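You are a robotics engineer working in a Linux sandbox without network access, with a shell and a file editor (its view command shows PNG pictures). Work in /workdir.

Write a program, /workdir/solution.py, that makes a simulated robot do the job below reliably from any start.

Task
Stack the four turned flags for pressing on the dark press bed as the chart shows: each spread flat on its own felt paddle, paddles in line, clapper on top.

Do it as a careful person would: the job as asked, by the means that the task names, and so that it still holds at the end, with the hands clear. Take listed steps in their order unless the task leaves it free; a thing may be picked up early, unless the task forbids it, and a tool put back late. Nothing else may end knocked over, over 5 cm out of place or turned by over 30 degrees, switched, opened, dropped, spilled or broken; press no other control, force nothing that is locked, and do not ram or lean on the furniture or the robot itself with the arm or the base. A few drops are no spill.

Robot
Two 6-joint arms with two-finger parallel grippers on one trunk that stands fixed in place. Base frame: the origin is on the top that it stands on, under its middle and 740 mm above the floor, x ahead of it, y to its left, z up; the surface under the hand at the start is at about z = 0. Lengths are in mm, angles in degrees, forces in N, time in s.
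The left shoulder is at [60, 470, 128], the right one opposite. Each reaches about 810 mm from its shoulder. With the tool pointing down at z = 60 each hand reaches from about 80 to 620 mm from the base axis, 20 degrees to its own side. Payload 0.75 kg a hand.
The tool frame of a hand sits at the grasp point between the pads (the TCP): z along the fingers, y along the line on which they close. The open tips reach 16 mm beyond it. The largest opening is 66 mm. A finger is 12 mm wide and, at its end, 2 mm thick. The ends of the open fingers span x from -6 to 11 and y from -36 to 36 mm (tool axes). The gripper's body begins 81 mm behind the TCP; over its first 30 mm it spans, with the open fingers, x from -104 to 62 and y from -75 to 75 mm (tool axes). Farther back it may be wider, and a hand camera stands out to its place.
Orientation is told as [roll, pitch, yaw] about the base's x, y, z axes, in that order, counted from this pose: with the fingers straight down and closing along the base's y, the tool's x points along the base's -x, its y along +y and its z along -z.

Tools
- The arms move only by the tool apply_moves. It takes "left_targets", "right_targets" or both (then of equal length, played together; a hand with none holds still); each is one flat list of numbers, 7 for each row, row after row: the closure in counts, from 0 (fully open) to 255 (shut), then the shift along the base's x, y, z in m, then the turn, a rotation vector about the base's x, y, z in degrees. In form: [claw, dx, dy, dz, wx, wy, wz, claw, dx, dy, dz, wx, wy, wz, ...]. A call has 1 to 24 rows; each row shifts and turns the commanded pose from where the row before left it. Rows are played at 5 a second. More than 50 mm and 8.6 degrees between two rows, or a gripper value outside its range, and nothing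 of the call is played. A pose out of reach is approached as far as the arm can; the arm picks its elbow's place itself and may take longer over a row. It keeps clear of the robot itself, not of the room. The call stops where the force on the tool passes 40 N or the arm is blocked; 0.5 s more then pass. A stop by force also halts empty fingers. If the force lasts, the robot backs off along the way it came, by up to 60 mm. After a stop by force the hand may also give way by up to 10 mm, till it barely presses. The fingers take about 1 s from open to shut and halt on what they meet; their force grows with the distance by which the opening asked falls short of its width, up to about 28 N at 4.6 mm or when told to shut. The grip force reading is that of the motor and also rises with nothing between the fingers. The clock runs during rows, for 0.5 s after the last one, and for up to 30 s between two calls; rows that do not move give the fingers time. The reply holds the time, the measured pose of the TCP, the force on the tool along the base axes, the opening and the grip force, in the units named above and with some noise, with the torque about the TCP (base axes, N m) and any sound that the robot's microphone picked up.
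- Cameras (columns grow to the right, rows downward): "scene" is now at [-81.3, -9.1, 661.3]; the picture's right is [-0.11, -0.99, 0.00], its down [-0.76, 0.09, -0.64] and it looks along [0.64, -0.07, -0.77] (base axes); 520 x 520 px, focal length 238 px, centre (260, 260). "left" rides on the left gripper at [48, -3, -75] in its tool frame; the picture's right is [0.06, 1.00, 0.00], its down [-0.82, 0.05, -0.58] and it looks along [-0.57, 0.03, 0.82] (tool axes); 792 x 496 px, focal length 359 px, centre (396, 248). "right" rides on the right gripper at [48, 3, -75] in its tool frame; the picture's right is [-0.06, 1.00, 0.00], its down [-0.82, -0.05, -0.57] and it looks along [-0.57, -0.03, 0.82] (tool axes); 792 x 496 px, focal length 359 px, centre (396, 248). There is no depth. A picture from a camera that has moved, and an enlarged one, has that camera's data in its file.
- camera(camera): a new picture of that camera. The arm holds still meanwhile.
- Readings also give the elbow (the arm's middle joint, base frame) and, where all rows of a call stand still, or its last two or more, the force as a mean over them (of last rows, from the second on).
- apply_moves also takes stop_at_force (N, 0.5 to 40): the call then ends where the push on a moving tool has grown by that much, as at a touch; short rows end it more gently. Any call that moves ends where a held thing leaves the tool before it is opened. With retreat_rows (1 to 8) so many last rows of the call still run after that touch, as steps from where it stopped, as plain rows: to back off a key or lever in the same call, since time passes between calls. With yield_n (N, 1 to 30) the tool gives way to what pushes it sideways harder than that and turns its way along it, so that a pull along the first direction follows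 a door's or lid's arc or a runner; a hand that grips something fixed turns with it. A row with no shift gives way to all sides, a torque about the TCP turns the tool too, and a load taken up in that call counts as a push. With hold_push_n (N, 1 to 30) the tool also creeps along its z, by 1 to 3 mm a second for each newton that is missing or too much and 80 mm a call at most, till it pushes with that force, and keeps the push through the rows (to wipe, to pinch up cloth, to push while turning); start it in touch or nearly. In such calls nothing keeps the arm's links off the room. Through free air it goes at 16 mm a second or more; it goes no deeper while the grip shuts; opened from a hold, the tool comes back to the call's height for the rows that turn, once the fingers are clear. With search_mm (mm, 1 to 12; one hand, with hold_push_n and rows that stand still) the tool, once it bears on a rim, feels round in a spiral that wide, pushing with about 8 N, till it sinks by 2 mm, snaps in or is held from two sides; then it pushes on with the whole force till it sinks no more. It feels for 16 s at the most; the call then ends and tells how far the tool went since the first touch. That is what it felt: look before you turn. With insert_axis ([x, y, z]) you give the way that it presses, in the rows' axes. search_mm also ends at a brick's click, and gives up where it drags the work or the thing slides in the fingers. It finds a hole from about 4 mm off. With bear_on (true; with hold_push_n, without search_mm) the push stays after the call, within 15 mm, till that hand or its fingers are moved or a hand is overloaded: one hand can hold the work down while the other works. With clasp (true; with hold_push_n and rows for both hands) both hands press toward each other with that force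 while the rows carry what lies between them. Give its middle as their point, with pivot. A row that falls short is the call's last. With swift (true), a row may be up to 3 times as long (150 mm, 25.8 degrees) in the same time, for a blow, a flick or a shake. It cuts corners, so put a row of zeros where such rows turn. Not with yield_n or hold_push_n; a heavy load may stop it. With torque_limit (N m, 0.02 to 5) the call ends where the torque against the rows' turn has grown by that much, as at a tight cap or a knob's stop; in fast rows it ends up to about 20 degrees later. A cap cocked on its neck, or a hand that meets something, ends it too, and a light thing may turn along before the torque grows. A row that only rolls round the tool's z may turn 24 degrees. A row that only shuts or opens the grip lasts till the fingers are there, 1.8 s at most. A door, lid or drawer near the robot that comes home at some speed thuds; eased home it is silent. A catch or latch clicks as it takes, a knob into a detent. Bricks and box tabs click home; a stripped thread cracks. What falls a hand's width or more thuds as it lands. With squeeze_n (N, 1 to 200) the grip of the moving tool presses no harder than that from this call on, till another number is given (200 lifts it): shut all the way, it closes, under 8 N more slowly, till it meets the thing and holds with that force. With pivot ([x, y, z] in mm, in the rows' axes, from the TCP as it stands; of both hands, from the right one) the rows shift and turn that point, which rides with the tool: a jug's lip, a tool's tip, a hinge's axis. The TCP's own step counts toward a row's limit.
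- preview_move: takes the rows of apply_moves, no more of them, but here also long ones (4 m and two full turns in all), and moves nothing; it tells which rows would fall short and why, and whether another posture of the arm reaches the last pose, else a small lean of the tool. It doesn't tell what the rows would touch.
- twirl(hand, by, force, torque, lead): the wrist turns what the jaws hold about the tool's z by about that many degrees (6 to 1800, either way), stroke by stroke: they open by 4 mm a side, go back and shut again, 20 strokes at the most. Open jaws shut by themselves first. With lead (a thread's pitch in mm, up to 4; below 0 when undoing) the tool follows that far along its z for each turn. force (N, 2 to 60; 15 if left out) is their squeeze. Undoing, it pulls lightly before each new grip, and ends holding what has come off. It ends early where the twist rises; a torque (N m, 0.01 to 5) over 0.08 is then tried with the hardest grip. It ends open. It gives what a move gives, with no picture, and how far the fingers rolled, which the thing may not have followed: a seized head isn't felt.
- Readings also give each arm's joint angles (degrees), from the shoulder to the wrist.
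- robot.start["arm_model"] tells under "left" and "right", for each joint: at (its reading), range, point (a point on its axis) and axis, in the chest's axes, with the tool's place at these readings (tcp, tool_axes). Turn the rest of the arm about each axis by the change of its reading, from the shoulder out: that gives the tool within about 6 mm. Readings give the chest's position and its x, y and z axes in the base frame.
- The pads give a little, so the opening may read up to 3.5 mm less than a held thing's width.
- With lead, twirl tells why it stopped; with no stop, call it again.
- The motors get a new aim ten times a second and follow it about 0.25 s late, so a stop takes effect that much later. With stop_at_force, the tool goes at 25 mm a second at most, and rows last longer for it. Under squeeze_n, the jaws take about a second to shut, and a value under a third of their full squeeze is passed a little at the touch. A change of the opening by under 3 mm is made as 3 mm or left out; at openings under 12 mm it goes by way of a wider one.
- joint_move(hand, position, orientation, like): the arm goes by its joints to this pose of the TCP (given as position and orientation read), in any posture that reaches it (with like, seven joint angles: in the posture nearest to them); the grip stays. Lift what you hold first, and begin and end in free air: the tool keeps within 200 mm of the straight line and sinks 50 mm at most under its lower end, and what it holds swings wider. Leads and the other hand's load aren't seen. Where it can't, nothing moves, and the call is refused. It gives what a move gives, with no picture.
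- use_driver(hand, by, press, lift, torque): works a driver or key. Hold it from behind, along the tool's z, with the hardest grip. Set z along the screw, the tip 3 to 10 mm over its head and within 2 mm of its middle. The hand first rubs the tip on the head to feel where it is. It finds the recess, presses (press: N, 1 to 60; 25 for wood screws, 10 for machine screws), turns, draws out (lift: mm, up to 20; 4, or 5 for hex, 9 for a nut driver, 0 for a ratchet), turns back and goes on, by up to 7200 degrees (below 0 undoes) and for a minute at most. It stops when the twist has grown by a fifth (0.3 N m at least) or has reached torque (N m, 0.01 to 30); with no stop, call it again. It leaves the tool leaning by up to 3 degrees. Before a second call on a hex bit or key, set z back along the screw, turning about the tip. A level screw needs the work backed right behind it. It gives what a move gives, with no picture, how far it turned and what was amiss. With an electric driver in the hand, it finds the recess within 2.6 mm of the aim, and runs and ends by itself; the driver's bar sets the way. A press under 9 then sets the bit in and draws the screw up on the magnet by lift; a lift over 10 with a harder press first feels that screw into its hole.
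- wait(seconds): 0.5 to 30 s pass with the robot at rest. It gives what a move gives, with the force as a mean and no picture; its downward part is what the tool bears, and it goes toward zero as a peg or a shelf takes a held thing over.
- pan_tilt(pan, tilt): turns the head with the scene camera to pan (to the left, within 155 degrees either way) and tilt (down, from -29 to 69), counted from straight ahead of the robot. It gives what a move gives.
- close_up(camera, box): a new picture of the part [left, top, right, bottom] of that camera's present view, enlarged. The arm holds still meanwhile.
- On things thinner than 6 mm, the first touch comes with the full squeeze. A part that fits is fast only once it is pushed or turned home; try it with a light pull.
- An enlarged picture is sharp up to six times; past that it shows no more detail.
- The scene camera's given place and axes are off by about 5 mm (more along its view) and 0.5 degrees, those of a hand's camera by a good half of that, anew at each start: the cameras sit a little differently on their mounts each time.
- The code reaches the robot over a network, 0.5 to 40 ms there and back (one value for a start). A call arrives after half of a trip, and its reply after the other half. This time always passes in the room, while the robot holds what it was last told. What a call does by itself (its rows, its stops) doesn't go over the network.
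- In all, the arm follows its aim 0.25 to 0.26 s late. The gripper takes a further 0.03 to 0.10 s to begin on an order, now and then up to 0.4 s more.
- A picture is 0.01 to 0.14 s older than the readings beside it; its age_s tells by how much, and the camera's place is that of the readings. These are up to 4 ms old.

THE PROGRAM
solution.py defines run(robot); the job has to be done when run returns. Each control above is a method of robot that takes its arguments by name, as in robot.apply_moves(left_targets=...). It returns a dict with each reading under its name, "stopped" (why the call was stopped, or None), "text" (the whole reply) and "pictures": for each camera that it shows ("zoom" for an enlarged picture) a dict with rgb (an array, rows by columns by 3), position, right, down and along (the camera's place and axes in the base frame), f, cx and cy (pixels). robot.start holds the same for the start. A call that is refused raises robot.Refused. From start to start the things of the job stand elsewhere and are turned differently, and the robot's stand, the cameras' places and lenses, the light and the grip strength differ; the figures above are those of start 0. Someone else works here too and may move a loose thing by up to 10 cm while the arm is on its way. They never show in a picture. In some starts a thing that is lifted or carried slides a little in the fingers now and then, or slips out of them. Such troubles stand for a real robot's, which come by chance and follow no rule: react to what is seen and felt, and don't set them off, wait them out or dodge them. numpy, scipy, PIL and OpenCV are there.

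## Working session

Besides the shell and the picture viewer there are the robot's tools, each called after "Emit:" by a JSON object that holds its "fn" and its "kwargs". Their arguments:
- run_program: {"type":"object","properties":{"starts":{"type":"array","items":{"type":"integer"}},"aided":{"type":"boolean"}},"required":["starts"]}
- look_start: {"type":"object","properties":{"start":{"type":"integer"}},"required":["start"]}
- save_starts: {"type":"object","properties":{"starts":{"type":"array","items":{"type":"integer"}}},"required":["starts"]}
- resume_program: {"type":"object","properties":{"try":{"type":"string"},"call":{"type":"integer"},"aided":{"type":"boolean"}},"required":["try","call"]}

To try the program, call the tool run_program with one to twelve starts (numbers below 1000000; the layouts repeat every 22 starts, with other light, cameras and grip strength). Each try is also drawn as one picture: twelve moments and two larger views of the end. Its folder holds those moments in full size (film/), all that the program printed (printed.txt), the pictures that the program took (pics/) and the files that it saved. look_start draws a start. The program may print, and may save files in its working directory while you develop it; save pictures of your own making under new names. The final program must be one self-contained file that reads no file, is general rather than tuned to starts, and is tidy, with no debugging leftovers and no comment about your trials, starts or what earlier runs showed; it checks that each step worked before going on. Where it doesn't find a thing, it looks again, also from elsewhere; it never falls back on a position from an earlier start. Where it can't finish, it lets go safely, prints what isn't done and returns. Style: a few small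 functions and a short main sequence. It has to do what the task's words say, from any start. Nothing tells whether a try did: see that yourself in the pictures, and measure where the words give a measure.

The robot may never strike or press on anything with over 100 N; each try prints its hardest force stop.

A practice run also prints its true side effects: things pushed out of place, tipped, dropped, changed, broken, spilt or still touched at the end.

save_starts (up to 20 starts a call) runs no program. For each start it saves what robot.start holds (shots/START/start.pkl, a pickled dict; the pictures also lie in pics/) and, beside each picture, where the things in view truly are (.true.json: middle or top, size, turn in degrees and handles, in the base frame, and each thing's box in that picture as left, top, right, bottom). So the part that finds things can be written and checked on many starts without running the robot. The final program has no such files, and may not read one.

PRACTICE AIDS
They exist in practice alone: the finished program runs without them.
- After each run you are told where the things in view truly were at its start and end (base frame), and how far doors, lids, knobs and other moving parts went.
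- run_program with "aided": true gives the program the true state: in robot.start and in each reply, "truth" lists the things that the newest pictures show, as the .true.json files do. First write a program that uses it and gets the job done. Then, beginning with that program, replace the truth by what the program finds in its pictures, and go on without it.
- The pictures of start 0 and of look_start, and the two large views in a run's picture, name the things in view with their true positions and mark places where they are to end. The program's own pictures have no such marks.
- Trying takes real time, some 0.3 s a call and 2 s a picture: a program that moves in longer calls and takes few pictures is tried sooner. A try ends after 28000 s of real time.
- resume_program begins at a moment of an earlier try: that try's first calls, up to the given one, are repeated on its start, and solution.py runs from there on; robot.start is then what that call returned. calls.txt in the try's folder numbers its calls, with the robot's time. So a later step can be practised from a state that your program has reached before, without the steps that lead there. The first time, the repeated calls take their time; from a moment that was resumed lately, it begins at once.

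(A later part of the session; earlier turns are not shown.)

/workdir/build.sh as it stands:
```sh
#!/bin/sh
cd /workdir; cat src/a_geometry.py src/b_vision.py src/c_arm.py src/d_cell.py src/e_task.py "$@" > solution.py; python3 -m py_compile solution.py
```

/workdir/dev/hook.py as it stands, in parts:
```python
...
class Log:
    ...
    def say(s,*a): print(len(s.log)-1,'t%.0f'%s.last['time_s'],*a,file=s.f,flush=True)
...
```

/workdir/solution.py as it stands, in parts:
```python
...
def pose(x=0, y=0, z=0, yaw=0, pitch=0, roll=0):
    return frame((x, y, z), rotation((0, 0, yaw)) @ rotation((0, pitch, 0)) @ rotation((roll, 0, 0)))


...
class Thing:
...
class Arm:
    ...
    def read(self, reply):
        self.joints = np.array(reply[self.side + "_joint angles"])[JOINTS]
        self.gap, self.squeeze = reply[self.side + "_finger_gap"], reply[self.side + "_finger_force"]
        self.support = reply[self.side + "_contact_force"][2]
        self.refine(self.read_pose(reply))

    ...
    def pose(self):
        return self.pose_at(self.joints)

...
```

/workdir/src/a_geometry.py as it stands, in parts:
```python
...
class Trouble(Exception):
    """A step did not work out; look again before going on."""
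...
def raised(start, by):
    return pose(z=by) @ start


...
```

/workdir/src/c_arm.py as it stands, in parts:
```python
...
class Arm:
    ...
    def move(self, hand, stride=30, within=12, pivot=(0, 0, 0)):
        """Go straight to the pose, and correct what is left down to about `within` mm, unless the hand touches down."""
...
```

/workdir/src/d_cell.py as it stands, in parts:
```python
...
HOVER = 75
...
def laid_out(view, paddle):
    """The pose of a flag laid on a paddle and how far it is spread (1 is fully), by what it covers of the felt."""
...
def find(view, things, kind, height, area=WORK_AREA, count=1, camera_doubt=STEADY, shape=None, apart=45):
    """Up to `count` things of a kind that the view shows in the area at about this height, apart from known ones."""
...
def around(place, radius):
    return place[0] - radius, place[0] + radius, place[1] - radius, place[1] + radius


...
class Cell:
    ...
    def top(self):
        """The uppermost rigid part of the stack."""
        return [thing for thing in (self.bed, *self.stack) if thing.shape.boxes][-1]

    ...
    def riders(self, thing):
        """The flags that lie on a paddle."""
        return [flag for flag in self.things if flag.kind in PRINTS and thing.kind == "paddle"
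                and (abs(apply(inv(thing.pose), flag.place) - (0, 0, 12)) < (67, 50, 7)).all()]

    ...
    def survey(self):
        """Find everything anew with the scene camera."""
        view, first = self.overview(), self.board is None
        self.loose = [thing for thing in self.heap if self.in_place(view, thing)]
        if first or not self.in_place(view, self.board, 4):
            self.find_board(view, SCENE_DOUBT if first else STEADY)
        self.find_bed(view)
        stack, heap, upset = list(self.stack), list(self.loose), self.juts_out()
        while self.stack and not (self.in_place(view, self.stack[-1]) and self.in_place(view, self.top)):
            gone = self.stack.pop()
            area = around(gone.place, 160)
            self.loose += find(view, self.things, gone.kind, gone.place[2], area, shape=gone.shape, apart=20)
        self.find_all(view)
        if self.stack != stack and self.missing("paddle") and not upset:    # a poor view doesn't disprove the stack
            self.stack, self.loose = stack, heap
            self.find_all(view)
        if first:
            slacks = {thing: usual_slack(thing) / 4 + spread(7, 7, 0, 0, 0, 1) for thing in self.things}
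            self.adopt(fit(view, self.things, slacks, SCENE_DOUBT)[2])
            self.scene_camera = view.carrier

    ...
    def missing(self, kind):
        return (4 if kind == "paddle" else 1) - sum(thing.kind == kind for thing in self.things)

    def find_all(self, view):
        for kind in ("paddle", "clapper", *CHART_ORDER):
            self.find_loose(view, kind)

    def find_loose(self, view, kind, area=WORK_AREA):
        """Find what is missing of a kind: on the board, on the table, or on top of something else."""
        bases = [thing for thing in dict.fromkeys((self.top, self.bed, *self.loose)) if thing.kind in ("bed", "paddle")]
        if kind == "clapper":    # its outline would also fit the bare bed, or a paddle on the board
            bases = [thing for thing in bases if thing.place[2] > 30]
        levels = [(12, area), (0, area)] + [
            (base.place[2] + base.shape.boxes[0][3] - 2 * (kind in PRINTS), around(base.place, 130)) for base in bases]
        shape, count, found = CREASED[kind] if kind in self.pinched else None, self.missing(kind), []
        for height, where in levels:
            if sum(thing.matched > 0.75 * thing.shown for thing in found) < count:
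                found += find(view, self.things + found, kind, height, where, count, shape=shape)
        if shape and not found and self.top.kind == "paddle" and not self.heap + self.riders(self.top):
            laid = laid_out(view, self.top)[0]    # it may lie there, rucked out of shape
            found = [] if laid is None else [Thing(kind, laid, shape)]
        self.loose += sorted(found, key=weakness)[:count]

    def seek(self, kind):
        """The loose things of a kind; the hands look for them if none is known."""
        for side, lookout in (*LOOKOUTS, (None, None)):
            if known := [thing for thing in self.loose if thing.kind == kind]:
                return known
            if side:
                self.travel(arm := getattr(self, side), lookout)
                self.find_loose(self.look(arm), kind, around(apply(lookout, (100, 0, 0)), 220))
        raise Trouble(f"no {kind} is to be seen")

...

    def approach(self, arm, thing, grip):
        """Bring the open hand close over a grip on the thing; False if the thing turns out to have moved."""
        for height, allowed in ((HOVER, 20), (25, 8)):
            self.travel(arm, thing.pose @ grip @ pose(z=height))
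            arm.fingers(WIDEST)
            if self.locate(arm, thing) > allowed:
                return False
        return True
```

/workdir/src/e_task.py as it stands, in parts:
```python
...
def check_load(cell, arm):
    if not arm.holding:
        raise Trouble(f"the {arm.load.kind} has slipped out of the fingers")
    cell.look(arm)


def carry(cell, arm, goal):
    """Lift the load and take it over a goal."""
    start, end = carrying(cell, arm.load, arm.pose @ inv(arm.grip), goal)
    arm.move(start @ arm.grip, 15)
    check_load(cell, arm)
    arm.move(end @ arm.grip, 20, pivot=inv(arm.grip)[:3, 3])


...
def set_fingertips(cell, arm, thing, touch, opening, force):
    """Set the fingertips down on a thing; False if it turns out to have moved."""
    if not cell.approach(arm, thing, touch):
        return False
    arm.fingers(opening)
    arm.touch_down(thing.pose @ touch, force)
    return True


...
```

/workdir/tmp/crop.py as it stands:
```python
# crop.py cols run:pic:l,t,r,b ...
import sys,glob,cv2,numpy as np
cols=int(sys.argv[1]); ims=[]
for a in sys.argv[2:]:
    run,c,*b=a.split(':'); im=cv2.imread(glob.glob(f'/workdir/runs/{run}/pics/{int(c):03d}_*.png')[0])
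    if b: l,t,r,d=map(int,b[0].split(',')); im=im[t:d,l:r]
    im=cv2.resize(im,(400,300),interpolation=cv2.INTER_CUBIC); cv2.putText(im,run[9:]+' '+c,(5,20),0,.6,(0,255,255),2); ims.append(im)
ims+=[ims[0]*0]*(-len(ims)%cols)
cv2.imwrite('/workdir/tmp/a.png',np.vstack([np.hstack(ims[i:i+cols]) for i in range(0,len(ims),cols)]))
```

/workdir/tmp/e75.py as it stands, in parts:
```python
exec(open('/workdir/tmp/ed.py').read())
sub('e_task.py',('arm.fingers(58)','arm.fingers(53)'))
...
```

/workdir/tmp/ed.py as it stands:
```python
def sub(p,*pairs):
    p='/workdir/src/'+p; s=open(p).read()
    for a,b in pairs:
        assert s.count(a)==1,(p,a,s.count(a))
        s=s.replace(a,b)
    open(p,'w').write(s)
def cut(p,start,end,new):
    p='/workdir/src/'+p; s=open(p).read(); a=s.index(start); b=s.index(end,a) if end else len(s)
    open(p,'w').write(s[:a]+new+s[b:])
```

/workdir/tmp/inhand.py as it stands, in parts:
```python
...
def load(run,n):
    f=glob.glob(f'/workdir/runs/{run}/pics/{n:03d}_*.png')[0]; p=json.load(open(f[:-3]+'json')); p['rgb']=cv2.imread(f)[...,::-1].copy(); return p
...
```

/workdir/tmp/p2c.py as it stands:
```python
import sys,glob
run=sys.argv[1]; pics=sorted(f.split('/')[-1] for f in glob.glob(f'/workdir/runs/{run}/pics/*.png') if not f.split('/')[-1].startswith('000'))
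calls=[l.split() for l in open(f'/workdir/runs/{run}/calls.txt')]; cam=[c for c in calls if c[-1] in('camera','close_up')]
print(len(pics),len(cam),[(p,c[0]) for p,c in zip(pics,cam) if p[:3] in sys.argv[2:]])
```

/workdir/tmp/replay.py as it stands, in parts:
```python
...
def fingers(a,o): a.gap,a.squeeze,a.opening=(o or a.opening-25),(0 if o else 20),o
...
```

```bash
cd /workdir && cp -r src src_bak_077 && python3 - <<'E'
exec(open('/workdir/tmp/ed.py').read())
sub('d_cell.py',("""            found = [] if laid is None else [Thing(kind, laid, shape)]
""","""            found = [] if laid is None else [Thing(kind, laid, shape)]
        if kind == "paddle" and len(found) < count and self.riders(self.top) and not self.heap:
            found += self.find_cover(view, found)
"""),
("""    def seek(self, kind):
""","""    def find_cover(self, view, known):
        \"\"\"A paddle that lies in line on the top flag: only its bare felt tells it from the one below.\"\"\"
        place = self.top.place
        paddles = find(view, self.things + known, "paddle", place[2] + 13, around(place, 60), apart=8)
        return [paddle for paddle in paddles if laid_out(view, paddle)[0] is None]

    def seek(self, kind):
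"""))
E
./build.sh && python3 tmp/replay.py 077_start19799 232 241 solution.py | cut -c1-360
```

```text
232   look r [-1.1  0.8  0.3 -0.4  0.2 -0.2] boa 9/9 bed 30/30 sta 43/44 > paddle 77/84 (369 -230 65.7|-8 t8.9)
232     located (368 -230 69.4|-8 t8.9) 10.1
Looking again: the paddle doesn't come to sit on the stack
237 survey stack 4 boa(338 39 -0.0|1 t0.0) bed(353 -232 12.0|-10 t0.0) pad(364 -233 36.0|-10 t0.0) dee(381 -235 46.7|-7 t0.0) pad(363 -232 49.0|-9 t0.0) hol(381 -234 59.7|-9 t0.0) pad(260 386 12.0|122 t0.0) pad(363 -229 62.0|172 t0.0) cla(428 187 12.0|87 t0.0) sta(381 -395 -0.0|0 t0.0) for(245 -519 -0.0|-18 t0.1)
237   misfit [ 0.2  0.6  0.   0.   0.  44.6] top (363 -232 49.0|-9 t0.0)
237   misfit [ 0.2  0.6  0.   0.   0.  44.6] top (363 -232 49.0|-9 t0.0)
237   misfit [ 0.2  0.6  0.   0.   0.  44.6] top (363 -232 49.0|-9 t0.0)
237 move_rigid right paddle (363 -229 62.0|172 t0.0)
DIVERGED at 240 wanted right
```

```bash
cd /workdir && cp src_bak_077/d_cell.py src/d_cell.py && python3 - <<'E'
exec(open('/workdir/tmp/ed.py').read())
sub('d_cell.py',("""        if self.stack != stack and self.missing("paddle") and not upset:    # a poor view doesn't disprove the stack
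            self.stack, self.loose = stack, heap
            self.find_all(view)
""","""        if self.stack != stack and self.missing("paddle"):    # the top flag may just be covered, or hard to see
            doubted, self.stack, self.loose = (self.stack, self.loose), stack, heap
            self.find_all(view)
            if not self.find_cover(view) and upset:
                self.stack, self.loose = doubted
"""),
("""    def seek(self, kind):
""","""    def find_cover(self, view):
        \"\"\"Whether a missing paddle is found on the top flag; only its bare felt tells it from the one below.\"\"\"
        top = self.top
        if self.missing("paddle") and self.riders(top) and not self.heap:
            for paddle in find(view, self.things, "paddle", top.place[2] + 13, around(top.place, 60), apart=8):
                if laid_out(view, paddle)[0] is None:
                    backward = paddle.pose[:3, 0] @ top.pose[:3, 0] < 0    # its handle is lost among the others
                    self.loose.append(Thing("paddle", paddle.pose @ pose(yaw=180 * backward)))
                    return True
        return False

    def seek(self, kind):
"""),
("""    def approach(self, arm, thing, grip):
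        \"\"\"Bring the open hand close over a grip on the thing; False if the thing turns out to have moved.\"\"\"
        for height, allowed in ((HOVER, 20), (25, 8)):
""","""    def approach(self, arm, thing, grip, closely=True):
        \"\"\"Bring the open hand over a grip on the thing; False if the thing turns out to have moved.\"\"\"
        for height, allowed in [(HOVER, 20)] + [(25, 8)] * closely:
"""))
sub('e_task.py',("""    if not cell.approach(arm, thing, touch):
        return False
    arm.fingers(opening)
""","""    if not cell.approach(arm, thing, touch, closely=thing.kind != "paddle"):    # close up, its felt fills the picture
        return False
    arm.fingers(opening)
"""))
E
./build.sh && awk 'length>120' src/*.py; python3 tmp/replay.py 077_start19799 232 241 solution.py | cut -c1-360; python3 tmp/mkres2.py 19799 4; ./build.sh dev/hook.py dev/e18.py; sed -n '240,250p;320,326p' runs/077_start19799/calls.txt | tr '\n' ';'
```

```text
232   look r [  0.5   0.5 -34.6  -0.4   0.2  -0.2] boa 9/9 bed 29/29 sta 43/44 > paddle 77/84 (369 -230 65.8|-8 t8.7)
232     located (368 -230 69.3|-8 t8.7) 9.9
Looking again: the paddle doesn't come to sit on the stack
237 survey stack 4 boa(338 39 -0.0|1 t0.0) bed(353 -232 12.0|-10 t0.0) pad(364 -233 36.0|-10 t0.0) dee(381 -235 46.7|-7 t0.0) pad(363 -232 49.0|-9 t0.0) hol(381 -234 59.7|-9 t0.0) pad(260 386 12.0|122 t0.0) cla(428 187 12.0|87 t0.0) sta(381 -395 -0.0|0 t0.0) for(245 -519 -0.0|-18 t0.1) pad(363 -229 62.0|-8 t0.0)
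237   misfit [0.2 0.6 0.  0.  0.  0.4] top (363 -232 49.0|-9 t0.0)
DIVERGED at 240 wanted right
240 295.4 s close_up;241 329.5 s apply_moves;242 329.5 s camera;243 330.7 s apply_moves;244 330.7 s camera;245 331.9 s apply_moves;246 333.0 s apply_moves;247 334.1 s apply_moves;248 336.0 s apply_moves;249 336.0 s camera;250 339.3 s apply_moves;320 393.5 s apply_moves;321 393.6 s camera;322 395.1 s apply_moves;323 395.8 s apply_moves;324 395.8 s camera;325 396.7 s apply_moves;326 397.4 s apply_moves;
```

```bash
cd /workdir && sed -i "s/startswith('000'))/startswith('000')); pics.sort(key=lambda p:int(p.split('_')[0]))/; s/if p\[:3\] in sys.argv/if p.split('_')[0] in sys.argv/" tmp/p2c.py && python3 tmp/p2c.py 077_start19799 171 173 178 207 232 235; diff -r src src_bak_077 | grep -c '^[<>]'; grep -c "find_cover" solution.py; tail -14 dev/hook.py | cut -c1-200
```

```text
287 287 [('171_left.png', '147'), ('173_zoom.png', '149'), ('178_right.png', '153'), ('207_right.png', '180'), ('232_right.png', '204'), ('235_zoom.png', '207')]
25
2
wrap(G,'smooth',None,lambda c,t:LOG.say('smooth',t.kind))
wrap(G,'clear_away',None,lambda c,t:LOG.say('clear_away',t.kind))
wrap(G,'laid_out',lambda p,r,v,pad:LOG.say('  length','%.0f'%(100*r[1]),brief(inv(pad.pose)@r[0]) if r[1] else ''))
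TRIES=9
_run=run
def run(robot):
    global LOG
    LOG=Log(robot)
    try: _run(LOG)
    except BaseException:
        import traceback; LOG.say(traceback.format_exc()); print('CRASH')
    finally:
        LOG.camera(camera='scene'); P=sorted([t for t in LOG.T if t.kind in('paddle','clapper')],key=lambda t:t.place[2])
        LOG.say('END',*['%s%s'%(t.kind[0],between(np.eye(4),inv(P[0].pose)@t.pose)[[0,1,2,5]].round().astype(int)) for t in P[1:]],*[n+flagtruth(n) for n in CHART_ORDER]); LOG.save()
```

Emit:
{"fn": "resume_program", "kwargs": {"try": "077_start19799", "call": 206, "aided": true}}

```text
start 19799: the program ran to its end; ended at 492 s after 205 calls; force stops 0; side effects: none; picture: runs/079_start19799/film.png
truly, at the start (base frame, mm): felt paddle middle [282.0, -53.0, 19.0], turned -89.0 degrees; felt paddle middle [280.0, 77.0, 19.0], turned -89.0 degrees; felt paddle middle [278.0, 207.0, 19.0], turned -89.0 degrees; felt paddle middle [271.0, 371.0, 19.0], turned 33.0 degrees; turned deer flag middle [394.0, -505.0, 1.0], its own corners [[420.0, -543.0, 1.0], [420.0, -467.0, 1.0], [320.0, -505.0, 1.0], [320.0, -505.0, 1.0]], 100% lying open; turned holly flag middle [267.0, -396.0, 1.0], its own corners [[291.0, -435.0, 1.0], [294.0, -360.0, 1.0], [194.0, -393.0, 0.0], [194.0, -393.0, 0.0]], 100% lying open; turned star flag middle [395.0, -394.0, 1.0], its own corners [[422.0, -432.0, 1.0], [421.0, -356.0, 1.0], [322.0, -394.0, 0.0], [322.0, -394.0, 0.0]], 100% lying open; turned forest flag middle [259.0, -521.0, 1.0], its own corners [[272.0, -564.0, 1.0], [296.0, -493.0, 1.0], [189.0, -499.0, 0.0], [189.0, -499.0, 0.0]], 100% lying open; wooden clapper middle [431.0, 189.0, 40.0], turned -3.0 degrees; dark press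 bed middle [357.0, -228.0, 24.0], turned 171.0 degrees; blue project board middle [341.0, 43.0, 6.0], turned -89.0 degrees; pressing chart middle [627.0, 23.0, 133.0], turned -90.0 degrees
truly, at the end (base frame, mm): felt paddle middle [350.0, -227.0, 43.0], turned -99.0 degrees; felt paddle middle [349.0, -226.0, 56.0], turned -99.0 degrees; felt paddle middle [351.0, -223.0, 70.0], turned -96.0 degrees; felt paddle middle [351.0, -221.0, 83.0], turned -95.0 degrees; turned forest flag middle [397.0, -225.0, 90.0], its own corners [[428.0, -258.0, 91.0], [416.0, -184.0, 91.0], [325.0, -235.0, 88.0], [325.0, -235.0, 88.0]], 100% lying open; wooden clapper middle [365.0, -225.0, 118.0], turned -94.0 degrees; dark press bed middle [357.0, -228.0, 24.0], turned 171.0 degrees
The stack is complete.
```

```bash
cd /workdir && grep -E "survey|pat_down|inspect|xx|seated|DONE|END|look r.*paddle [0-9]+/[0-9]{3}" runs/079_start19799/dev.txt | cut -c1-150 | head -24; cat > dev/e80.py <<'E'

# drop the next paddle askew on the stack and lose track of it
_sd=set_down; ONCE=[1]
def set_down(cell,arm,goal):
    if ONCE and arm.load.kind=='paddle' and norm(goal()[:2,3]-cell.top.place[:2])<30 and cell.stack:
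        ONCE.pop(); g=goal()@pose(*OFF)
        carry(cell,arm,g); check_load(cell,arm); arm.move(raised(g,22)@arm.grip,8); check_load(cell,arm)
        arm.fingers(50); LOG.say('DROPPED'); raise Trouble('test drop')
    _sd(cell,arm,goal)
OFF=(16,-20,0,12)
E
./build.sh dev/hook.py dev/e18.py dev/e80.py
```

```text
10 t236 survey stack 4 boa(338 39 -0|1 t0.0) bed(353 -232 12|-10 t0.0) pad(364 -234 36|-9 t0.0) dee(382 -236 47|-6 t0.0) pad(363 -233 49|-9 t0.0) hol(
10 t236   seated False [-2.   5.9  6.7  1.  -6.3  2.8]
10 t236 inspect paddle
13 t272   look r [-6.5 -6.2  0.9  0.   1.8  2.3] 348/673 paddle 162/180 (363 -229 65|-8 t4.2) err[-3 -4 1|-1] T3 
13 t272   seated False [-0.6  3.5  3.8 -0.8 -4.1  1.3]
13 t272   seated False [-0.6  3.5  3.8 -0.8 -4.1  1.3]
13 t272 pat_down
15 t273   look r [-1.5 -0.8 -0.6  0.   0.1 -0.1] 337/665 paddle 103/105 (362 -229 64|-8 t3.3) err[-4 -4 0|-1] T3 
34 t294   look r [-0.3  0.2 -0.5  0.1  0.1 -0. ] 313/641 paddle 103/104 (362 -229 63|-7 t1.8) err[-5 -3 -0|-0] T2 
34 t294   seated True [-1.2  4.1  0.   0.   0.   1.7]
34 t294 DONE paddle 5
58 t325   seated True [3.9 1.5 0.  0.  0.  2.7]
58 t325 DONE star 6
89 t366   look r [ 0.4  3.9  2.9  0.1 -0.3  0.1] 427/760 paddle 156/180 (282 2 12|1 t0.3) err[-3 -4 -0|-0] T0 
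91 t368   look r [-0.   1.   0.5  0.1  0.1 -0. ] 313/640 paddle 153/172 (282 2 12|0 t0.6) err[-3 -4 0|-1] T0 
116 t390   look r [ 0.  -0.8 -0.3  0.2 -0.  -0.1] 383/716 paddle 165/177 (364 -227 76|-6 t2.4) err[-3 -4 0|-0] T1 
116 t390   seated True [ 2.3  0.6  0.   0.   0.  -0.1]
116 t390 DONE paddle 7
137 t420   seated True [ 9.  1.  0.  0.  0. 17.]
137 t420 DONE forest 8
199 t487   seated True [ 0.5 -2.7  0.   0.   0.   1.1]
199 t487 DONE clapper 9
204 t491 survey stack 9 boa(338 39 -0|1 t0.0) bed(353 -232 12|-10 t0.0) pad(364 -234 36|-9 t0.0) dee(382 -236 47|-6 t0.0) pad(363 -233 49|-9 t0.0) hol
205 t491 END p[-1  1 13  0] p[ 0  5 27  3] p[ 0  7 40  4] c[-3  4 54  5] deer? holly? star? forest[[62, -30, 15], [44, 43, 15], [-43, -16, 12]] 1.0
```

Emit:
{"fn": "resume_program", "kwargs": {"try": "077_start19799", "call": 148, "aided": true}}

```text
start 19799: the program ran to its end; ended at 474 s after 235 calls; force stops 0; side effects: none; picture: runs/080_start19799/film.png
truly, at the start (base frame, mm): felt paddle middle [282.0, -53.0, 19.0], turned -89.0 degrees; felt paddle middle [280.0, 77.0, 19.0], turned -89.0 degrees; felt paddle middle [278.0, 207.0, 19.0], turned -89.0 degrees; felt paddle middle [271.0, 371.0, 19.0], turned 33.0 degrees; turned deer flag middle [394.0, -505.0, 1.0], its own corners [[420.0, -543.0, 1.0], [420.0, -467.0, 1.0], [320.0, -505.0, 1.0], [320.0, -505.0, 1.0]], 100% lying open; turned holly flag middle [267.0, -396.0, 1.0], its own corners [[291.0, -435.0, 1.0], [294.0, -360.0, 1.0], [194.0, -393.0, 0.0], [194.0, -393.0, 0.0]], 100% lying open; turned star flag middle [395.0, -394.0, 1.0], its own corners [[422.0, -432.0, 1.0], [421.0, -356.0, 1.0], [322.0, -394.0, 0.0], [322.0, -394.0, 0.0]], 100% lying open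; turned forest flag middle [259.0, -521.0, 1.0], its own corners [[272.0, -564.0, 1.0], [296.0, -493.0, 1.0], [189.0, -499.0, 0.0], [189.0, -499.0, 0.0]], 100% lying open; wooden clapper middle [431.0, 189.0, 40.0], turned -3.0 degrees; dark press bed middle [357.0, -228.0, 24.0], turned 171.0 degrees; blue project board middle [341.0, 43.0, 6.0], turned -89.0 degrees; pressing chart middle [627.0, 23.0, 133.0], turned -90.0 degrees
truly, at the end (base frame, mm): felt paddle middle [350.0, -227.0, 43.0], turned -99.0 degrees; felt paddle middle [349.0, -226.0, 56.0], turned -99.0 degrees; felt paddle middle [348.0, -225.0, 69.0], turned -98.0 degrees; felt paddle middle [348.0, -224.0, 82.0], turned -98.0 degrees; turned forest flag middle [395.0, -230.0, 88.0], its own corners [[418.0, -269.0, 88.0], [423.0, -194.0, 88.0], [322.0, -225.0, 88.0], [322.0, -225.0, 88.0]], 100% lying open; wooden clapper middle [366.0, -226.0, 117.0], turned -98.0 degrees; dark press bed middle [357.0, -228.0, 24.0], turned 171.0 degrees
Looking again: test drop
The stack is complete.
```

```bash
cd /workdir && R=077_start19799; python3 tmp/crop.py 3 $R:127:250,0,700,300 $R:131:200,0,650,300 $R:143:250,0,700,300; grep -E "survey|DROPPED|pat_down|inspect|xx|seated|move_rigid|END" runs/080_start19799/dev.txt | cut -c1-130 | head -12; python3 tmp/replay.py $R 120 144 | cut -c1-170
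```

```text
10 t188 survey stack 4 boa(338 39 -0|1 t0.0) bed(353 -232 12|-10 t0.0) pad(364 -234 36|-9 t0.0) dee(383 -236 47|-6 t0.0) pad(363 -
10 t188 move_rigid right paddle (281 -1 12|0 t0.0) grip (-82 0 19|0 t0.0) to (363 -233 62|-9 t0.0)
24 t215 DROPPED
24 t215   xx move_rigid test drop
24 t215   xx add_layer test drop
30 t220 survey stack 4 boa(338 39 -0|1 t0.0) bed(353 -232 12|-10 t0.0) pad(364 -234 36|-9 t0.0) dee(383 -236 47|-6 t0.0) pad(363 -
30 t220   seated False [ 15.8 -22.    0.    0.    0.   19.2]
30 t220   seated False [ 15.8 -22.    0.    0.    0.   19.2]
30 t220   seated False [ 15.8 -22.    0.    0.    0.   19.2]
30 t220 move_rigid right paddle (375 -257 62|10 t0.0) grip (-82 0 19|0 t0.0) to (363 -233 62|-9 t0.0)
58 t270   seated True [-0.   0.6  0.   0.   0.   0.3]
83 t302   seated True [10.4  0.7  0.   0.   0.   2.5]
120   look r [ 2.1  1.6  2.2  0.6  0.2 -0.1] boa 61/61 bed 12/13 pad 56/65 pad 19/21 cla 38/45 > holly 60/62 (314 -221 147.2|-9 t0.6)
127   look r [ 2.7  1.4 -2.  -0.1  0.3  0.1] boa 122/122 bed 71/71 pad 92/98 pad 115/124 cla 36/36 > holly 41/66 (378 -228 59.7|-11 t0.0)
127     located (379 -233 59.7|-12 t0.0) 3.4
127   misfit [0.1 0.1 0.  0.  0.  0.1] top (363 -232 49.0|-9 t0.0)
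129   look r [ 3.9  0.  -0.5  0.1  0.1  0.1] boa 137/137 bed 72/72 pad 96/102 pad 154/160 pad 11/12 cla 49/49 > holly 40/66 (378 -229 59.7|-10 t0.0)
129     located (379 -233 59.7|-12 t0.0) 0.4
131   look r [ 0.2 -0.3  6.1  0.3 -0.3  0.2] boa 89/89 bed 57/57 pad 85/91 pad 41/41 cla 20/20 > holly 0/0 (379 -233 59.7|-12 t0.0)
131     located (379 -233 59.7|-11 t0.0) 0.7
143   look r [ 0.7 -1.4  4.3 -0.7  1.1 -0.3] boa 121/121 bed 65/65 pad 102/108 pad 95/105 cla 26/26 > holly 66/66 (381 -234 59.7|-9 t0.0)
143     located (381 -234 59.7|-9 t0.0) 2.8
143   misfit [0.2 0.1 0.  0.  0.  0. ] top (363 -232 49.0|-9 t0.0)
143 move_rigid left paddle (295 204 12.0|0 t0.0)
```

View /workdir/tmp/a.png

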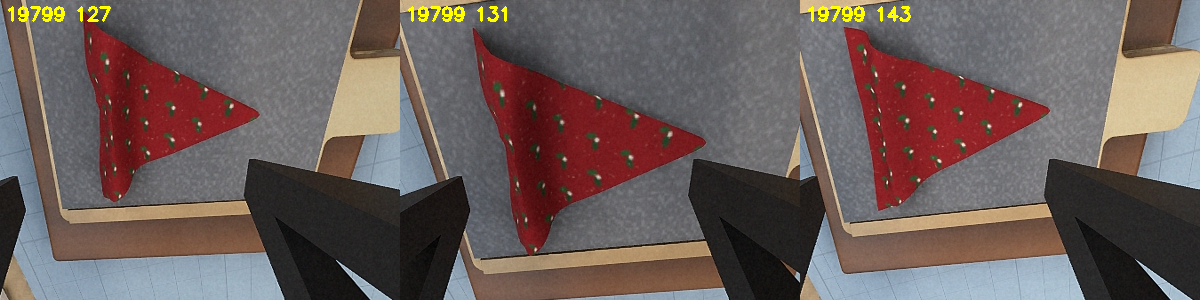

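```bash
cd /workdir && cat build.sh && ./build.sh && awk 'length>120' solution.py | wc -l && grep -c "LOG\|pickle" solution.py; wc -l solution.py; cp solution.py final_v5.py; diff final_v4.py final_v5.py; python3 -c "import ast;ast.parse(open('solution.py').read());print('ok')"; ls runs | tail -5
```

```text
#!/bin/sh
cd /workdir; cat src/a_geometry.py src/b_vision.py src/c_arm.py src/d_cell.py src/e_task.py "$@" > solution.py; python3 -m py_compile solution.py
0
0
1451 solution.py
816,817c816,817
<         if self.stack != stack and self.missing("paddle") and not upset:    # a poor view doesn't disprove the stack
<             self.stack, self.loose = stack, heap
---
>         if self.stack != stack and self.missing("paddle"):    # the top flag may just be covered, or hard to see
>             doubted, self.stack, self.loose = (self.stack, self.loose), stack, heap
818a819,820
>             if not self.find_cover(view) and upset:
>                 self.stack, self.loose = doubted
876a879,889
>     def find_cover(self, view):
>         """Whether a missing paddle is found on the top flag; only its bare felt tells it from the one below."""
>         top = self.top
>         if self.missing("paddle") and self.riders(top) and not self.heap:
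>             for paddle in find(view, self.things, "paddle", top.place[2] + 13, around(top.place, 60), apart=8):
>                 if laid_out(view, paddle)[0] is None:
>                     backward = paddle.pose[:3, 0] @ top.pose[:3, 0] < 0    # its handle is lost among the others
>                     self.loose.append(Thing("paddle", paddle.pose @ pose(yaw=180 * backward)))
>                     return True
>         return False
> 
996,998c1009,1011
<     def approach(self, arm, thing, grip):
<         """Bring the open hand close over a grip on the thing; False if the thing turns out to have moved."""
<         for height, allowed in ((HOVER, 20), (25, 8)):
---
>     def approach(self, arm, thing, grip, closely=True):
>         """Bring the open hand over a grip on the thing; False if the thing turns out to have moved."""
>         for height, allowed in [(HOVER, 20)] + [(25, 8)] * closely:
1210c1223
<     if not cell.approach(arm, thing, touch):
---
>     if not cell.approach(arm, thing, touch, closely=thing.kind != "paddle"):    # close up, its felt fills the picture
ok
077_start20025
077_start20138
077_start20251
079_start19799
080_start19799
```

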